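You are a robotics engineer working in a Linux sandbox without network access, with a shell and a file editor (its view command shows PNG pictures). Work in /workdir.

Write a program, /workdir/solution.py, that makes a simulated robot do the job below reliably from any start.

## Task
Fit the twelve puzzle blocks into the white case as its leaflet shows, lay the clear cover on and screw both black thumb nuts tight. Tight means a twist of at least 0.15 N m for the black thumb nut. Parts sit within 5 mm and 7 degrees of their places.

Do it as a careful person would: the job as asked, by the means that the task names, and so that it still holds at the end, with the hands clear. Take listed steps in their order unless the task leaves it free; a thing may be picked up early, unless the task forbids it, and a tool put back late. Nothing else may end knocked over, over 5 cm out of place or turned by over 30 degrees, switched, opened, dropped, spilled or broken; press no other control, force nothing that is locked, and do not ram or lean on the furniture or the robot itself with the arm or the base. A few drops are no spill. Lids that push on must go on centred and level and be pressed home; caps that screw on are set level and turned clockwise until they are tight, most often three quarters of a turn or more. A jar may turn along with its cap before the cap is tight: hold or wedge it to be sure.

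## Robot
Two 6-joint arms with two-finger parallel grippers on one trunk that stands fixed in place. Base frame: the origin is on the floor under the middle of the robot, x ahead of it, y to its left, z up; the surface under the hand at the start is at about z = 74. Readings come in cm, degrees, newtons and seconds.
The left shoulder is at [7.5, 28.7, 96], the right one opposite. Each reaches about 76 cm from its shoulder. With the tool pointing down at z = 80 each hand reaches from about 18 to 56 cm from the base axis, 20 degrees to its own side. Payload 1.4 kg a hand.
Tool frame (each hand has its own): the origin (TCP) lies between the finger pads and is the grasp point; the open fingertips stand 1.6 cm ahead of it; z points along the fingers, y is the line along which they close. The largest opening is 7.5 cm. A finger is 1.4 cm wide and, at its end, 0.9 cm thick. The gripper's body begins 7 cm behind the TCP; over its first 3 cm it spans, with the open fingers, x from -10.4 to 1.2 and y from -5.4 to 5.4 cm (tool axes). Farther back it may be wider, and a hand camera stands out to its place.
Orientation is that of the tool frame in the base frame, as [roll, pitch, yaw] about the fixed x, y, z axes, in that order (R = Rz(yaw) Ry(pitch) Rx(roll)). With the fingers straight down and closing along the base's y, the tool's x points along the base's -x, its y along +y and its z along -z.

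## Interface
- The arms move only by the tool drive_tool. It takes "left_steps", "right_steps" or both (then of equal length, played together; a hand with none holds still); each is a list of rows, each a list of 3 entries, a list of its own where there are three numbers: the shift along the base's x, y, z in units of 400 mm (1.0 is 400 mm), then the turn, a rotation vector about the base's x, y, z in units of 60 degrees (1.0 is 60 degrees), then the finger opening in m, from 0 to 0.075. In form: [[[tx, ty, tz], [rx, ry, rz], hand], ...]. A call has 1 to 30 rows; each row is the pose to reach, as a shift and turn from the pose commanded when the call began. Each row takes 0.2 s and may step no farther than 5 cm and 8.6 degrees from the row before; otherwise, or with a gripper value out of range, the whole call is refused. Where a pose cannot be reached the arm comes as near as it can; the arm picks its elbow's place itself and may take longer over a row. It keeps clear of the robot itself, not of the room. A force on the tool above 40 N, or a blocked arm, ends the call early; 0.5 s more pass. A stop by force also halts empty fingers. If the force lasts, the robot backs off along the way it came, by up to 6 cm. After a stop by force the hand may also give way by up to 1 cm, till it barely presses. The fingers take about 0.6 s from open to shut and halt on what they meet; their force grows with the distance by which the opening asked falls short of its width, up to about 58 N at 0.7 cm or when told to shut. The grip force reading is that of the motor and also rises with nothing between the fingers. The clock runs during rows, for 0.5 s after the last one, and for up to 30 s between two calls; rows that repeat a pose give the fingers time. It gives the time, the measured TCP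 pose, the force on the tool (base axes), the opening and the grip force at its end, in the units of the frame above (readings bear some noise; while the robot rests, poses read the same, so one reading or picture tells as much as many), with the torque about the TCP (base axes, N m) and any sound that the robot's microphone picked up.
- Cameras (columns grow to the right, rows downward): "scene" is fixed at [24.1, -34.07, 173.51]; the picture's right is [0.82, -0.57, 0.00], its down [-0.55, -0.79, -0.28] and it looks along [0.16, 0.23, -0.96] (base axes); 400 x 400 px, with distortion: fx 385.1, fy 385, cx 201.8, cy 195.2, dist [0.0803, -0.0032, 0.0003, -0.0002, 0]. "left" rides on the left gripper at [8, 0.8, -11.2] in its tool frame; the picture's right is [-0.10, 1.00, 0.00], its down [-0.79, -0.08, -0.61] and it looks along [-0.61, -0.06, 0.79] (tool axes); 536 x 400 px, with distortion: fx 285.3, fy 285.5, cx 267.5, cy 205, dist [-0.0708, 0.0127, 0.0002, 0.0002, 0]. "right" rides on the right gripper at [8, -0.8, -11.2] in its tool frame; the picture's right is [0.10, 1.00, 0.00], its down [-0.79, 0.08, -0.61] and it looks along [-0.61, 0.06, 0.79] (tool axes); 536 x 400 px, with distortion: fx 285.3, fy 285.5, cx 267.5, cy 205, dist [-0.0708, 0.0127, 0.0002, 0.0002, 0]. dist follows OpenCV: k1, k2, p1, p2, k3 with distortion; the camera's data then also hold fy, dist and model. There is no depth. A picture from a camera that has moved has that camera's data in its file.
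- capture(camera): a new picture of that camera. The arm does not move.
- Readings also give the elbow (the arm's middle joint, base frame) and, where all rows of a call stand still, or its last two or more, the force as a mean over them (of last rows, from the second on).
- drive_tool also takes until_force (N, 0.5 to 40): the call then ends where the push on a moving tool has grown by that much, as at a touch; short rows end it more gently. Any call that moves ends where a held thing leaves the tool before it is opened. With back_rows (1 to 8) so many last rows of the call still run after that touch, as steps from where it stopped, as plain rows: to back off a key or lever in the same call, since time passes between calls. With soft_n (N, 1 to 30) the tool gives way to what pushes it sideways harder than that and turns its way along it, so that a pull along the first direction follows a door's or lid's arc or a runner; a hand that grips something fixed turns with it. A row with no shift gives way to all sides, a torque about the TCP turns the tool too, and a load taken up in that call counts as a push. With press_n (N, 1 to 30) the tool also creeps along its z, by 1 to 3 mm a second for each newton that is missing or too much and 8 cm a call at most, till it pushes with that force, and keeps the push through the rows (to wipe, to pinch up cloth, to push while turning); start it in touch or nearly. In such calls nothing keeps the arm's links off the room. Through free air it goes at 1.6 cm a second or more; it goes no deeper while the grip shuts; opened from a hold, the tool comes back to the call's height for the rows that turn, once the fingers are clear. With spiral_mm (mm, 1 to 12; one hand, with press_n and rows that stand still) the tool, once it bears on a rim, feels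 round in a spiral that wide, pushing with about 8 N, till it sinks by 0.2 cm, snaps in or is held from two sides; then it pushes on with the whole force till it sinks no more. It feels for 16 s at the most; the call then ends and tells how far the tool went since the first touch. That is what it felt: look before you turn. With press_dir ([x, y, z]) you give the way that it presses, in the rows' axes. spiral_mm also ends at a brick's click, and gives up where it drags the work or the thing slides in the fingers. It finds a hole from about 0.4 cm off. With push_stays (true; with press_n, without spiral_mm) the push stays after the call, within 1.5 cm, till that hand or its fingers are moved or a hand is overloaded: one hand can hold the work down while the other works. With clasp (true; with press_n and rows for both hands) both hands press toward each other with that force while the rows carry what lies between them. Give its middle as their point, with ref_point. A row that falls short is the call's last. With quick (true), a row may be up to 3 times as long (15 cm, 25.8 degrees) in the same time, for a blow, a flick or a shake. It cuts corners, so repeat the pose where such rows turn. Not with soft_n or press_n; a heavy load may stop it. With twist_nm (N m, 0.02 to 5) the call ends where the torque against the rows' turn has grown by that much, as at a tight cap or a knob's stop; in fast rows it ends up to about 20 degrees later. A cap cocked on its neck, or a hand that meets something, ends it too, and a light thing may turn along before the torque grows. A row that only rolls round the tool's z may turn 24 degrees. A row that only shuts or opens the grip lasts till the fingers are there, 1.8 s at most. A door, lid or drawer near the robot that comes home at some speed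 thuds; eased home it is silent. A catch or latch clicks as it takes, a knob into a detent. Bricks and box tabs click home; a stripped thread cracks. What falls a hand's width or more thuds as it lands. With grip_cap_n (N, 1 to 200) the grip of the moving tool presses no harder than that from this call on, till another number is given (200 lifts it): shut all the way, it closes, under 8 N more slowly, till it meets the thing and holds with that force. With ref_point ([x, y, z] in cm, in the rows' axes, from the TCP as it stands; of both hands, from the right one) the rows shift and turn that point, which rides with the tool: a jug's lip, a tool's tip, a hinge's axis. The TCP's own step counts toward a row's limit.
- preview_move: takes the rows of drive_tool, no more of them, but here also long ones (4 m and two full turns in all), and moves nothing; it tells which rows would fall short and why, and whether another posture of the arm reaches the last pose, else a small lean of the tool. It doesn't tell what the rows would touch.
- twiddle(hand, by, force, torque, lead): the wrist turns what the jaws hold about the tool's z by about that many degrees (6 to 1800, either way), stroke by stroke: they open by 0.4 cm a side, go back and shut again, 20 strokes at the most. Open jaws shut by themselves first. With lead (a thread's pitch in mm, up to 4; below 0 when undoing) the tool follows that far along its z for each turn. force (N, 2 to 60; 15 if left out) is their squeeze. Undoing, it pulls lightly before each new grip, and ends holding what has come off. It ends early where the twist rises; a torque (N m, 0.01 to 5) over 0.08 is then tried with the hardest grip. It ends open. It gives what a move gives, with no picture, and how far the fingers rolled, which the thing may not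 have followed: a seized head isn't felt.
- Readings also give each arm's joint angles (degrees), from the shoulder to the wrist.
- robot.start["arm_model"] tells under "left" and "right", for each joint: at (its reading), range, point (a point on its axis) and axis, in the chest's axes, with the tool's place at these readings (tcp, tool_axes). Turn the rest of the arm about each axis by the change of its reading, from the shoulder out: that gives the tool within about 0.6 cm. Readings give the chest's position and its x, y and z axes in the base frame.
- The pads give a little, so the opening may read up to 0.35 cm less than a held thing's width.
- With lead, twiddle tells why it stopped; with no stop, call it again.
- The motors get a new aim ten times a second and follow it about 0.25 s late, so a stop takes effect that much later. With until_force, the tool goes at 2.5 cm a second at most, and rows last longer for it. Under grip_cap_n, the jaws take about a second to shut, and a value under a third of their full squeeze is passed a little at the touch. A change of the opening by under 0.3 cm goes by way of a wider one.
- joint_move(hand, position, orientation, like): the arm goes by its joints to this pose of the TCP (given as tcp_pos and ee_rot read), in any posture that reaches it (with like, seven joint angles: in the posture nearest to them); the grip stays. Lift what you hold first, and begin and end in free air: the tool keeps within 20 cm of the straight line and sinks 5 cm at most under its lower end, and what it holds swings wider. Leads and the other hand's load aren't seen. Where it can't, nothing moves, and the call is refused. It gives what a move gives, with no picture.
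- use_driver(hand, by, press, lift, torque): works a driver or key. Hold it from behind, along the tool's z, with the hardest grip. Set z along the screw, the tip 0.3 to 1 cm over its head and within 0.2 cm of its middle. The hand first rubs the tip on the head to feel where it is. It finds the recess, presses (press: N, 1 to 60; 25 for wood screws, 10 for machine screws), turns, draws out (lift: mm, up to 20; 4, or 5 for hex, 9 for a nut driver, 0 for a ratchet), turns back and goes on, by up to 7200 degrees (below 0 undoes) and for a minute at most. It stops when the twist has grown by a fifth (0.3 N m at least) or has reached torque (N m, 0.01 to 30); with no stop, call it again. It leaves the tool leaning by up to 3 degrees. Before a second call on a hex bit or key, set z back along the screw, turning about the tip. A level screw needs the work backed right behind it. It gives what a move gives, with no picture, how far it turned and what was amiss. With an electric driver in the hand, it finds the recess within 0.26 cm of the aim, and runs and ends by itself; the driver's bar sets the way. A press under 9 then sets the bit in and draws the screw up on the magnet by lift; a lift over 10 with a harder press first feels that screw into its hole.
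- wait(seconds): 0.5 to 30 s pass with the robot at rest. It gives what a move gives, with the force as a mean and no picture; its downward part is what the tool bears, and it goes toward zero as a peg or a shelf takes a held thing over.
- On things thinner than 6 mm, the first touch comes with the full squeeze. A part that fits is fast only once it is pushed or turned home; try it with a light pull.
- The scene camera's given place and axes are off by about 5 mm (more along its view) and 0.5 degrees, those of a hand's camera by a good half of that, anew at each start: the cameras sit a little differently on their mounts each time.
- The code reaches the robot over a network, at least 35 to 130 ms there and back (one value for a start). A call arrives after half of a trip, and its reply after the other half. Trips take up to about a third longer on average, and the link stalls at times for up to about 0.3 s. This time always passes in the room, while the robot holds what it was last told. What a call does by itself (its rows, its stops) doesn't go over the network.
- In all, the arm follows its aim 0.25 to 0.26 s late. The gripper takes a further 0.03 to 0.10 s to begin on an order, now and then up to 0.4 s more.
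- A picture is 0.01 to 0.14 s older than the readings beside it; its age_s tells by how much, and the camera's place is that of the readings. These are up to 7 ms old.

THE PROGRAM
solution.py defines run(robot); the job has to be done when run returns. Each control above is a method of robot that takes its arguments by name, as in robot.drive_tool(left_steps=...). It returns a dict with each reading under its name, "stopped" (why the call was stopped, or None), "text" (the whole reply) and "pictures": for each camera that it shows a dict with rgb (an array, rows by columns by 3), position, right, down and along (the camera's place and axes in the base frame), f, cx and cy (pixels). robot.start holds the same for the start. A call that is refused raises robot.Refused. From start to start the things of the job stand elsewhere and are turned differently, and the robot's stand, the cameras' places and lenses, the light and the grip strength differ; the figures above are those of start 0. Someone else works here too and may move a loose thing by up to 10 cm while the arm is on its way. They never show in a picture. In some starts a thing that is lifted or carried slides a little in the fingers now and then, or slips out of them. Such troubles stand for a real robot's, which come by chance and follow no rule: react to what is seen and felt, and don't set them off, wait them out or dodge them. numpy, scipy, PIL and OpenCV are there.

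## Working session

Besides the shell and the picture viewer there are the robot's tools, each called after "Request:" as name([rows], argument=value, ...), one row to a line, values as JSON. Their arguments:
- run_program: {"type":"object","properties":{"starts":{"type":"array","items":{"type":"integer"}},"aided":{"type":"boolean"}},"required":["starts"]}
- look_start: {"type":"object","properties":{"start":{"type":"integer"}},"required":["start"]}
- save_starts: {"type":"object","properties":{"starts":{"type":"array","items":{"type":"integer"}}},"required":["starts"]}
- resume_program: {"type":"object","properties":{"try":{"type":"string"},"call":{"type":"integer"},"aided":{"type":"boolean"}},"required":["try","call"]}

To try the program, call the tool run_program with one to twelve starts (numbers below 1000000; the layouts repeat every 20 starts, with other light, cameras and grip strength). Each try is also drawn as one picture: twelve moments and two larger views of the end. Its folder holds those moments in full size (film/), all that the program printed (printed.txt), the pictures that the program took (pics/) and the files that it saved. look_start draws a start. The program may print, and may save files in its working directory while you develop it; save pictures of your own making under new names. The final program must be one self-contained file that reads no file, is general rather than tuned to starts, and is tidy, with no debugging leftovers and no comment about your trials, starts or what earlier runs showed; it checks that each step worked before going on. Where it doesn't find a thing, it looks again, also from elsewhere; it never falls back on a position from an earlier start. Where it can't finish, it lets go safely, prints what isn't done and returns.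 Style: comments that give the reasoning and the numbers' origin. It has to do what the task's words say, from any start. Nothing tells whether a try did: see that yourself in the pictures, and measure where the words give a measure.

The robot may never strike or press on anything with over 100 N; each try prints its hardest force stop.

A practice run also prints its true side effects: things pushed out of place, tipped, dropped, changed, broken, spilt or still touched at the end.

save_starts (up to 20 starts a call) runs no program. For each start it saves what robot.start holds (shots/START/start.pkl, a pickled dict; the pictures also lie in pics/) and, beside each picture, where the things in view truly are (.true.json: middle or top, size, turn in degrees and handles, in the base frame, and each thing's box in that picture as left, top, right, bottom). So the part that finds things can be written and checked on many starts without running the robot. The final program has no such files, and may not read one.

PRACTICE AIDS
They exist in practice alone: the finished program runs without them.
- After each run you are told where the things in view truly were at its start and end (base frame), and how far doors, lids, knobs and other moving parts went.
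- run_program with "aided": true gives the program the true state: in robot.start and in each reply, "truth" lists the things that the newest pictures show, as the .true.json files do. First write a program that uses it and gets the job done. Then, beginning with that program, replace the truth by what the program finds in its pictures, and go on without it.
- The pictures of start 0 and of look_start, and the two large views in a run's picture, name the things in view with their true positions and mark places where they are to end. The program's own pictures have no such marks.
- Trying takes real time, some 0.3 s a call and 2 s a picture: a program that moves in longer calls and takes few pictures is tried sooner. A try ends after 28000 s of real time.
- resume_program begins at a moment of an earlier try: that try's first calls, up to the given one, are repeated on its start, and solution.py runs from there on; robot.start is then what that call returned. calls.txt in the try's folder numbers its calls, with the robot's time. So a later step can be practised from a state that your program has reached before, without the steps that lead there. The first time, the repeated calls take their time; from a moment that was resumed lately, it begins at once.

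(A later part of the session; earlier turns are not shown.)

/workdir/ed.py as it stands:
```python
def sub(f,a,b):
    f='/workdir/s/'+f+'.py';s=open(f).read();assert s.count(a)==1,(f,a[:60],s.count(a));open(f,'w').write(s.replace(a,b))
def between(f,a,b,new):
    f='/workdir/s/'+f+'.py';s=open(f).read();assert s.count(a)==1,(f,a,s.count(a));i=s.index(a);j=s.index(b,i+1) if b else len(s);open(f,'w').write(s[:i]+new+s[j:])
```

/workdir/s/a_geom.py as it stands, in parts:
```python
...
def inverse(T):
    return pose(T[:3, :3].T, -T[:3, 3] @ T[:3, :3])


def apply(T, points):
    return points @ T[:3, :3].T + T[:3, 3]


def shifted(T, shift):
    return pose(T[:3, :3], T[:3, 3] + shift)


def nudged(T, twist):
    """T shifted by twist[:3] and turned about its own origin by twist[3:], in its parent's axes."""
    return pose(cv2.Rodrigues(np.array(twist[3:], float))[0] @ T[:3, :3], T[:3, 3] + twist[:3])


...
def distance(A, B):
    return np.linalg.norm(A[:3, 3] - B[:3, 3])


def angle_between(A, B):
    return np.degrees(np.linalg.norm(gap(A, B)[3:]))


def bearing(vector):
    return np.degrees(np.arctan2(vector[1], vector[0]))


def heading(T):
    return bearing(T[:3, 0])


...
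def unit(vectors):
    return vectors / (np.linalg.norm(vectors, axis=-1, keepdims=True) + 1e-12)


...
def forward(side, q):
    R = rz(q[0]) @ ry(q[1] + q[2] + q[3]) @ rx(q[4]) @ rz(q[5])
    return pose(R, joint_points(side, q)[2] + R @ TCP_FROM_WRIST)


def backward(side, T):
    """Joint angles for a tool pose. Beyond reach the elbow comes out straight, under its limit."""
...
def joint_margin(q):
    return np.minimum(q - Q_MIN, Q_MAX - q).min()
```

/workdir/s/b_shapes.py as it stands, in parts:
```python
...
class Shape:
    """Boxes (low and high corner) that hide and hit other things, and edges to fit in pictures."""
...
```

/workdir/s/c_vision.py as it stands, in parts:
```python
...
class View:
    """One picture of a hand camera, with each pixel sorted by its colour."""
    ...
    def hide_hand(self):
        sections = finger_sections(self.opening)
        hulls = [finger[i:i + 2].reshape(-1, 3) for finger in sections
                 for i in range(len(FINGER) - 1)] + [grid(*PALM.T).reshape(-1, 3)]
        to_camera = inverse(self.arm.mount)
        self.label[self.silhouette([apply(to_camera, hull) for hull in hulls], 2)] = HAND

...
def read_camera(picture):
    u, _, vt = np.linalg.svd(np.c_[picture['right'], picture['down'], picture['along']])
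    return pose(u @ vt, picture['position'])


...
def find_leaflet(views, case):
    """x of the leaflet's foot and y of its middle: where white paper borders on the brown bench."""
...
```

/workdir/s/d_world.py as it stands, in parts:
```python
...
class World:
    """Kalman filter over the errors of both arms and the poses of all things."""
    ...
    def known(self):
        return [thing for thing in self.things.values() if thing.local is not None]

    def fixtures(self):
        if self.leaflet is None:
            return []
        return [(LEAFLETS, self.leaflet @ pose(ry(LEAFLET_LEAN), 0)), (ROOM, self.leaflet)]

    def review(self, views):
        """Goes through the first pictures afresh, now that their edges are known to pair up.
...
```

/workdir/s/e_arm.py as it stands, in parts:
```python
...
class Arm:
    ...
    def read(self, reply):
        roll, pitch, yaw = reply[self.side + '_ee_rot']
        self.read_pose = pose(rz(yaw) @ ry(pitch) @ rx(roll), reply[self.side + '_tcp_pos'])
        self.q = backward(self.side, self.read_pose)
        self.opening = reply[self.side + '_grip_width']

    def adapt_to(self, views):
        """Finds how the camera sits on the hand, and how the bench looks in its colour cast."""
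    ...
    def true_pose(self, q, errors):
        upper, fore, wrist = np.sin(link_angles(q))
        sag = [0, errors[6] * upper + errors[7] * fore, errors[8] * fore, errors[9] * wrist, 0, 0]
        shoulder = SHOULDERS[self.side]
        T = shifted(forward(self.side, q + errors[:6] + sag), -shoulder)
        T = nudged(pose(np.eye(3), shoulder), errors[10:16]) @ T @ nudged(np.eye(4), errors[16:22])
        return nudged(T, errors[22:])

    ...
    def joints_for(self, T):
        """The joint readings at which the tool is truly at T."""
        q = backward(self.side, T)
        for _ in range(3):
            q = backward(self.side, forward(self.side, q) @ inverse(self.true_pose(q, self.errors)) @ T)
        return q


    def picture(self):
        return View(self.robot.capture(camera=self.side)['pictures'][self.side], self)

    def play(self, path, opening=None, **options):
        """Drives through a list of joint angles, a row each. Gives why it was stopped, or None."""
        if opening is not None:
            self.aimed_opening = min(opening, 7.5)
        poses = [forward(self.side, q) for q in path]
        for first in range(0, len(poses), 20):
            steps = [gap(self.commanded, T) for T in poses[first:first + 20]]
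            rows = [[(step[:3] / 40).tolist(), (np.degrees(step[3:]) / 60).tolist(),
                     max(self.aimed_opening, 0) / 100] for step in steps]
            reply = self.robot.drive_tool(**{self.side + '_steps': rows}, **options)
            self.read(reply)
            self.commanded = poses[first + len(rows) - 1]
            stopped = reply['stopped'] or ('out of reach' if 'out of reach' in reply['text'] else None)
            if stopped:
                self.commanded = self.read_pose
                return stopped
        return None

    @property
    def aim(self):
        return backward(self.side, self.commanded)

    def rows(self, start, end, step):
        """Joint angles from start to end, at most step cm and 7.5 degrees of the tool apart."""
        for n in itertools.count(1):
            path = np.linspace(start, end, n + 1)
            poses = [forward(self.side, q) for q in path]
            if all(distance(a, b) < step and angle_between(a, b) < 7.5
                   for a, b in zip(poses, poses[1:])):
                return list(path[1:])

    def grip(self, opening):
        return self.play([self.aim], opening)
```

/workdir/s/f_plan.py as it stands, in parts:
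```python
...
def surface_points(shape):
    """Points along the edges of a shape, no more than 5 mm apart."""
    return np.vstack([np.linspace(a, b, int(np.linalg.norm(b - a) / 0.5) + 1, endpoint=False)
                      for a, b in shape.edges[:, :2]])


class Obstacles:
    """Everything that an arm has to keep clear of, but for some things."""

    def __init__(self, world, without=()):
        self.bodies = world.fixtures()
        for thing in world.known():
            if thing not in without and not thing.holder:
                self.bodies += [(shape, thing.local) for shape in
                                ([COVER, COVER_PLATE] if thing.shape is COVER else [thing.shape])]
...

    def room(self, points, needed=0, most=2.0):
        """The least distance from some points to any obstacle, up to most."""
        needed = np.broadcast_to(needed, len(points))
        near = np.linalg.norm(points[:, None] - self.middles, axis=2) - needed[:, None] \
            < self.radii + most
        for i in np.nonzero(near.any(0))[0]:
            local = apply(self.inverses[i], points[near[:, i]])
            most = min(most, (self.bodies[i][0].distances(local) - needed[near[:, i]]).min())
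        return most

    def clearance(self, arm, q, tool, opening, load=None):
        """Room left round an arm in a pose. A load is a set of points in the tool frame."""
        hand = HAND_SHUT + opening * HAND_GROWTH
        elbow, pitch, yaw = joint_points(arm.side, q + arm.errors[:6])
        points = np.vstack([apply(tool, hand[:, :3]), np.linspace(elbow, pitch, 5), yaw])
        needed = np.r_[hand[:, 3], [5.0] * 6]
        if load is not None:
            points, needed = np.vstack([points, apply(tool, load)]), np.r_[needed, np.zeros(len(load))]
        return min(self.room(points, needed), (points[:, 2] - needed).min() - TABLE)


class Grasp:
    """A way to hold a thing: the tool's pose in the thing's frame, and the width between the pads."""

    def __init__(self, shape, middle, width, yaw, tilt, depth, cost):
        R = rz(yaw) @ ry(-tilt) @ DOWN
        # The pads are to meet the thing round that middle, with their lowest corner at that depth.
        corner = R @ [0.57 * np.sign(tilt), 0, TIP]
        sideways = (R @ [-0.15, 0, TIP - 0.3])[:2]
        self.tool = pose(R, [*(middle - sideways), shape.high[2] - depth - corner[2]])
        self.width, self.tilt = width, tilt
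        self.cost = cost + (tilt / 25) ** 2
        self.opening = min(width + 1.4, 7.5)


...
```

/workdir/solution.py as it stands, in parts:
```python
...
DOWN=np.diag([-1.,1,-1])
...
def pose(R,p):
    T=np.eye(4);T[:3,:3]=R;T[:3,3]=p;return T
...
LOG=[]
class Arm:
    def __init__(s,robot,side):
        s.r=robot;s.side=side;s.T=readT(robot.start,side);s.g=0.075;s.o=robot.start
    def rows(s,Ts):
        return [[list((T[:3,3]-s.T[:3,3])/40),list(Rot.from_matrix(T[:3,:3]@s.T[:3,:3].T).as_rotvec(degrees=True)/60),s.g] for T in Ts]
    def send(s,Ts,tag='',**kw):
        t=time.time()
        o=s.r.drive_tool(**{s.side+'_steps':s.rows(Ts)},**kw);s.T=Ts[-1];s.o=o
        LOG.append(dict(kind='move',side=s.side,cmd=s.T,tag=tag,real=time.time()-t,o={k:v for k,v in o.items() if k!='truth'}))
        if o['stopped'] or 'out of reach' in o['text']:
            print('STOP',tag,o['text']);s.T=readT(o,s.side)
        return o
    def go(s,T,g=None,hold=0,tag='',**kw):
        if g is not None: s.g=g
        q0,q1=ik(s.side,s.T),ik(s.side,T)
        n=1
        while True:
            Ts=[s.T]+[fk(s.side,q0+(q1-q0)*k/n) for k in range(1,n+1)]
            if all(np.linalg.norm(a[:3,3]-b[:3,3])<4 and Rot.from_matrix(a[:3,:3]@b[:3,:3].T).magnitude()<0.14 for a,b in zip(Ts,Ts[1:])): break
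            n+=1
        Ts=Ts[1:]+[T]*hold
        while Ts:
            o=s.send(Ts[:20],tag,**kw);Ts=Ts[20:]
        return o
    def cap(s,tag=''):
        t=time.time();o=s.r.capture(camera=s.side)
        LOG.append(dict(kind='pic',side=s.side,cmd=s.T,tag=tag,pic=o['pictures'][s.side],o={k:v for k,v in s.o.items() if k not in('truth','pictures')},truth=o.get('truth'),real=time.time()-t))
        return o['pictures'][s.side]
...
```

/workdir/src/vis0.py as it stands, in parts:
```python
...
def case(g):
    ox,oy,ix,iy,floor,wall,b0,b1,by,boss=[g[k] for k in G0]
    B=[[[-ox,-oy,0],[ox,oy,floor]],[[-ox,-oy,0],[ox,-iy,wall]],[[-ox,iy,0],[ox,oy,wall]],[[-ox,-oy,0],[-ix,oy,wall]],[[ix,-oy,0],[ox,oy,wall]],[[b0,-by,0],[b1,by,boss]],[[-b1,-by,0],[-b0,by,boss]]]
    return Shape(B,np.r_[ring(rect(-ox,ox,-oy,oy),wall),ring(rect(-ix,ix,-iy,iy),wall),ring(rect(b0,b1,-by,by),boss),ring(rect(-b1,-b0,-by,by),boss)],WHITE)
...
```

```bash
cd /workdir; python3 - <<'EOF'
from ed import *
between('e_arm','    def picture(self):',None,'''    def picture(self):
        return View(self.robot.capture(camera=self.side)['pictures'][self.side], self)

    @property
    def aim(self):
        return backward(self.side, self.commanded)

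    def play(self, aims, opening=None, **options):
        """Commands a list of joint angles, a row each. Gives why it was stopped, or None."""
        if opening is not None:
            self.aimed_opening = float(np.clip(opening, 0, 7.5))
        poses = [self.commanded]
        for q in aims:
            start, twist = poses[-1], gap(poses[-1], forward(self.side, q))
            # A row may step 5 cm and 8.6 degrees at most.
            n = int(max(np.linalg.norm(twist[:3]) / 4.8, np.degrees(np.linalg.norm(twist[3:])) / 8.3)) + 1
            poses += [nudged(start, twist * (k + 1) / n) for k in range(n)]
        for first in range(1, len(poses), 20):
            steps = [gap(self.commanded, T) for T in poses[first:first + 20]]
            rows = [[(step[:3] / 40).tolist(), (np.degrees(step[3:]) / 60).tolist(),
                     self.aimed_opening / 100] for step in steps]
            reply = self.robot.drive_tool(**{self.side + '_steps': rows}, **options)
            self.read(reply)
            self.commanded = poses[first + len(rows) - 1]
            stopped = reply['stopped'] or ('out of reach' if 'out of reach' in reply['text'] else None)
            if stopped:
                self.commanded = self.read_pose
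                return stopped
        return None

    def follow(self, path, opening=None, **options):
        """Drives through joint readings, and rests at the last. Each joint is led by its friction."""
        aims = np.array(path) + FRICTION * np.clip(np.diff([self.q, *path], axis=0) / 0.05, -1, 1)
        return self.play([*aims, aims[-1]], opening, **options)

    def line_to(self, T, step=1.0, start=None):
        """Joint readings that take the tool to T along a straight line, step cm apart."""
        start = self.pose if start is None else start
        twist = gap(start, T)
        n = int(max(np.linalg.norm(twist[:3]), np.degrees(np.linalg.norm(twist[3:])) / 3) / step) + 1
        return [self.joints_for(nudged(start, twist * (k + 1) / n)) for k in range(n)]

    def slide(self, T, step=1.0, opening=None, **options):
        return self.follow(self.line_to(T, step), opening, **options)

    def miss(self, T, points=np.zeros((1, 3))):
        """How far some points on the tool are from where they would be at T. Height counts a third."""
        return np.linalg.norm((apply(T, points) - apply(self.pose, points)) * [1, 1, 1 / 3], axis=1).max()

    def settle(self, T, within, points, tries=6):
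        """Corrects till the readings are near enough. Each landing scatters by about 0.7 mm."""
        goal = self.joints_for(T)
        for _ in range(tries):
            if self.miss(T, points) < within:
                return True
            error, lead = goal - self.q, self.aim - self.q
            # A joint that is still stuck in spite of its lead needs more of it.
            way = np.sign(error) * (np.abs(error) > 0.03)
            self.play([goal + way * np.clip(way * lead, FRICTION, 3 * FRICTION)] * 2)
        return self.miss(T, points) < within

    def grip(self, opening, **options):
        return self.play([self.aim], opening, **options)


''')
sub('e_arm','''class Arm:
''','''# How far each joint stays behind its aim through friction, in degrees; measured in free air.
FRICTION = np.array([0.17, 0.38, 0.33, 0.25, 0.24, 0.31])


class Arm:
''')
sub('e_arm','''        self.mount = self.told_mount = \\
            inverse(self.read_pose) @ read_camera(robot.start['pictures'][side])
''','''        camera = read_camera(robot.capture(camera=side)['pictures'][side])
        self.mount = self.told_mount = inverse(self.read_pose) @ camera
''')
sub('e_arm','''        self.opening = reply[self.side + '_grip_width']
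''','''        self.opening = reply[self.side + '_grip_width']
        self.force = np.array(reply[self.side + '_ft_force'])
''')
EOF
cat > s/g_job.py <<'EOF'
# ------------------------------------------------------------------------------------- the job

class Trouble(Exception):
    """A step did not work out as planned."""


def tool_at(x, y, z, yaw=0.0, tilt=0.0):
    return pose(rz(yaw) @ ry(-tilt) @ DOWN, (x, y, z))


# First looks of the left arm (x, y, z, yaw, tilt, opening); the right one mirrors them. They are
# high and near enough to clear the leaflet and the rack wherever those stand, and they vary all
# joints, which shows up the errors of each.
FIRST_LOOKS = [(24, 22, 97, 0, 0, 7.5), (26, 6, 97, -15, 0, 1.5), (39, 2, 94, 50, 0, 7.5),
               (41, 22, 95, 10, 0, 1.5), (38, 19, 93, -85, 12, 7.5), (41, 10, 91, -10, 18, 4.0)]


class Job:
    def __init__(self, robot):
        self.robot = robot
        self.arms = [Arm(robot, 'left'), Arm(robot, 'right')]
        self.world = World(self.arms)
        self.case, self.things = self.world.case, self.world.things
        self.active = None

    # ---- getting about

    def load(self, arm):
        return next((thing for thing in self.things.values() if thing.holder is arm), None)

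    def travel(self, arm, goal, opening=None):
        """Goes to a tool pose through free air, drawing up and back as far as need be."""
        self.take_turn(arm)
        opening = arm.aimed_opening if opening is None else opening
        load = self.load(arm)
        path = Obstacles(self.world, arm).route(arm, goal, max(opening, arm.opening), load)
        if path is None:
            raise Trouble('no free way for the %s arm' % arm.side)
        stopped = arm.follow(path, opening)
        if stopped:
            raise Trouble('the %s arm was stopped: %s' % (arm.side, stopped))

    def take_turn(self, arm):
        if self.active not in (arm, None):
            self.travel(self.active, parking(self.active, self.world.leaflet))
        self.active = arm

    # ---- looking

    def look(self, arm):
        view = arm.picture()
        view.hide_hand()
        self.world.observe(view)
        return view

    def survey(self):
        world, views = self.world, []
        for arm in self.arms:
            arm.slide(parking(arm, None), 3)
        for arm, side in zip(self.arms, (1, -1)):
            own = []
            for x, y, z, yaw, tilt, opening in FIRST_LOOKS:
                arm.follow(joint_line(arm.side, arm.q, backward(
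                    arm.side, tool_at(x, side * y, z, side * yaw, tilt))), opening)
                own.append(arm.picture())
            arm.follow(joint_line(arm.side, arm.q, backward(arm.side, parking(arm, None))))
            arm.adapt_to(own)
            views += own
        views = [views[i] for i in np.arange(len(views)).reshape(2, -1).T.ravel()]
        for view in views:
            world.observe(view, rough=True)
        world.review(views)
        world.leaflet = find_leaflet(views, self.case.local)

EOF
python3 - <<'EOF'
import sys;sys.path.insert(0,'/workdir')
from ed import *
between('f_plan','class Obstacles:','    def room(self','''PARKED_HAND = Shape(BLACK, [[[-11, -6, -30], [11, 6, 2]]])


def parking(arm, leaflet):
    """Out of the other arm's way. The rack leaves less room on the left than there is on the right."""
    middle = -13 if leaflet is None else leaflet[1, 3]
    y = np.clip(middle + 35, 24, 42) if arm.side == 'left' else -38
    return pose(rz(bearing([22, y] - SHOULDERS[arm.side][:2])) @ DOWN, (22, y, 97))


def joint_line(side, start, end):
    """Evenly spaced joint angles, about 3 cm or 6 degrees of the tool apart."""
    poses = [forward(side, q) for q in np.linspace(start, end, 5)]
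    n = sum(max(distance(a, b) / 3, angle_between(a, b) / 6) for a, b in zip(poses, poses[1:]))
    # The last steps are shorter, or the soft joints would overshoot.
    n = int(n) + 1
    return [start + (end - start) * k / n for k in [*range(1, n), n - 0.4, n - 0.1, n]]


class Obstacles:
    """Everything that an arm has to keep clear of, but for some things."""

    def __init__(self, world, arm, without=()):
        other = world.arms[arm is world.arms[0]]
        self.bodies = world.fixtures() + [(PARKED_HAND, parking(other, world.leaflet))]
        for thing in world.known():
            if thing not in without and not thing.holder:
                self.bodies += [(shape, thing.local) for shape in
                                ([COVER, COVER_PLATE] if thing.shape is COVER else [thing.shape])]
        self.inverses = [inverse(T) for _, T in self.bodies]
        self.middles = np.array([T[:3, 3] for _, T in self.bodies])
        self.radii = np.array([shape.radius + np.abs([shape.low[2], shape.high[2]]).max()
                               for shape, _ in self.bodies])

''')
sub('f_plan','''class Grasp:
''','''    def route(self, arm, goal, opening, load):
        """Joint readings for a way to a tool pose that keeps 1.5 cm of room, or None."""
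        points = None if load is None else apply(load.local, surface_points(load.shape))
        ends = [(arm.q, arm.pose), (arm.joints_for(goal), goal)]
        if joint_margin(ends[1][0]) < 1:
            return None
        # Near either end the room can be no more than it is there.
        rooms = [self.clearance(arm, q, T, opening, points) - 0.15 for q, T in ends]

        def free(q):
            T = arm.true_pose(q, arm.errors)
            needed = min(1.5, *(room + 0.25 * distance(T, end) for room, (_, end) in zip(rooms, ends)))
            return self.clearance(arm, q, T, opening, points) >= needed

        def drawn_back(T, up, back):
            inward = unit((SHOULDERS[arm.side] - T[:3, 3]) * [1, 1, 0])
            steps = [up * UP] * (up > 0) + [up * UP + back * inward] * (back > 0)
            return [arm.joints_for(shifted(T, step)) for step in steps]

        detours = [(0, 0), (2.5, 0), (5, 0), (3, 6), (9, 0), (6, 6), (3, 13), (7, 13), (12, 18)]
        for first, last in sorted(itertools.product(detours, repeat=2), key=np.sum):
            corners = [arm.q, *drawn_back(arm.pose, *first), *drawn_back(goal, *last)[::-1], ends[1][0]]
            if min(map(joint_margin, corners[1:])) < 1:
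                continue
            legs = [joint_line(arm.side, a, b) for a, b in zip(corners, corners[1:])]
            checks = [q for a, b, leg in zip(corners, corners[1:], legs)
                      for q in np.linspace(a, b, 2 * len(leg))[1:]]
            if all(free(q) for q in checks[::5] + checks):
                return [q for leg in legs for q in leg]
        return None


class Grasp:
''')
s=open('/workdir/s/f_plan.py').read()
s=s.replace("- TABLE)\n\n\n    def route","- TABLE)\n\n    def route")
open('/workdir/s/f_plan.py','w').write(s)
EOF
cat > dev.py <<'EOF'
# ---- development wrapper (not part of the final program)
import pickle, time, traceback, copy, sys
np.set_printoptions(precision=2, suppress=True, linewidth=200)
DEV = dict(log=[], pics=0, t0=time.time(), job=None, lines=[], time=0, truth=None)
def note(*a):
    DEV['lines'].append('%6.1f #%d p%d ' % (DEV['time'], DEV.get('calls', 0), DEV['pics']) + ' '.join(str(x) for x in a))
class Spy:
    def __init__(s, robot):
        s.r = robot; s.start = robot.start; s.Refused = robot.Refused
    def __getattr__(s, name):
        def call(**kw):
            o = getattr(s.r, name)(**kw)
            DEV['calls'] = DEV.get('calls', 0) + 1
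            DEV['time'] = o.get('time', DEV['time'])
            if name == 'capture': DEV['pics'] += 1
            if o.get('truth'): DEV['truth'] = o['truth']
            e = {k: v for k, v in o.items() if k != 'pictures'}
            if o.get('pictures'): e['pictures'] = {c: {k: v for k, v in p.items() if k != 'rgb'} for c, p in o['pictures'].items()}
            DEV['log'].append(dict(kind='call', n=DEV['calls'], pic=DEV['pics'], name=name, kw=kw, o=e))
            if o.get('stopped'): note('STOPPED', name, o['stopped'])
            return o
        return call
def snapshot(w):
    return dict(P=w.P.astype(np.float32), leaflet=w.leaflet,
                arms=[{k: copy.deepcopy(v) for k, v in vars(a).items() if k != 'robot'} for a in w.arms],
                things={n: dict({k: copy.deepcopy(v) for k, v in vars(t).items() if k not in ('shape', 'holder', 'seen_in', 'grasp')}, holder=t.holder and t.holder.side) for n, t in w.things.items()})
_vinit = View.__init__
def vinit(s, picture, arm):
    _vinit(s, picture, arm); s.n = DEV['pics']
View.__init__ = vinit
_commit = Fit.commit
def commit(s):
    DEV['txt'] = ' '.join('%s%s%d/%d' % (t.name[:2], '*' if t in s.former else ':', a * 100, n) for t, (a, n) in getattr(s, 'support', {}).items())
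    _commit(s)
Fit.commit = commit
_observe = World.observe
def observe(w, view, *a, **k):
    before = snapshot(w); t = time.process_time(); r = _observe(w, view, *a, **k)
    DEV['log'].append(dict(kind='look', n=view.n, side=view.arm.side, q=view.q, opening=view.opening, args=(a, k), before=before, after=dict(snapshot(w), P=None)))
    note('look', view.n, view.arm.side[0], a or k or '', '%.1fs' % (time.process_time() - t), DEV['txt'])
    return r
World.observe = observe
def dump():
    pickle.dump(DEV['log'], open('log.pkl', 'wb')); open('notes.txt', 'w').write('\n'.join(DEV['lines']) + '\n')
def wrapped(body):
    def run(robot):
        try: body(Spy(robot))
        except Exception: note(traceback.format_exc()); print(traceback.format_exc()[-900:])
        finally: dump(); print('sim %.0f real %.0f cpu %.0f pics %d' % (DEV['time'], time.time() - DEV['t0'], time.process_time(), DEV['pics']))
    return run
EOF
cat > build.sh <<'EOF'
#!/bin/bash
# build.sh [experiment.py]: solution.py = parts + wrapper + experiment
cd /workdir; cat s/?_*.py > solution.py
if [ -n "$1" ]; then cat dev.py "$1" >> solution.py; fi
python3 -m py_compile solution.py && wc -l solution.py
EOF
chmod +x build.sh; mkdir -p x; cat > x/e1.py <<'EOF'
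def body(robot):
    job = Job(robot); job.survey(); w = job.world
    print([n for n, t in w.things.items() if t.local is None], w.case.local[:2, 3], heading(w.case.local), w.leaflet[:2, 3])
    DEV['log'].append(dict(kind='end', after=snapshot(w)))
run = wrapped(body)
EOF
./build.sh x/e1.py; cp -r s s_bak1
python3 - <<'EOF'
import sys
sys.path.insert(0,'/workdir')
from solution import *
for x,y,z,yaw,tilt,o in FIRST_LOOKS:
    q=backward('left',tool_at(x,y,z,yaw,tilt));q2=backward('right',tool_at(x,-y,z,-yaw,tilt));print(q,joint_margin(q),joint_margin(q2))
class A: side='left'
print(backward('left',parking(A,None)));A.side='right';print(backward('right',parking(A,None)))
EOF
```

```text
1407 solution.py
[-19.65  -7.43 113.79  73.64  -0.   -19.65] 14.362986664147499 14.362986664147499
[-46.03  16.97  87.28  75.75  -0.   -31.03] 12.253732968135694 12.253732968135694
[-34.51  38.09  62.83  79.09  -0.   -84.51] 8.910950491257495 8.910950491257495
[-10.42  28.93  75.    76.07  -0.   -20.42] 11.9266831851873 11.9266831851873
[-20.27  14.52  98.38  61.92  10.84  64.24] 26.075489668394482 26.075489668394482
[-30.21  23.49  91.6   47.95  -6.13 -19.3 ] 40.04639901420401 40.04639901420401
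[-20.56 -12.52 117.96  74.56  -0.    -0.  ]
[-26.57 -10.74 116.55  74.18  -0.    -0.  ]
```

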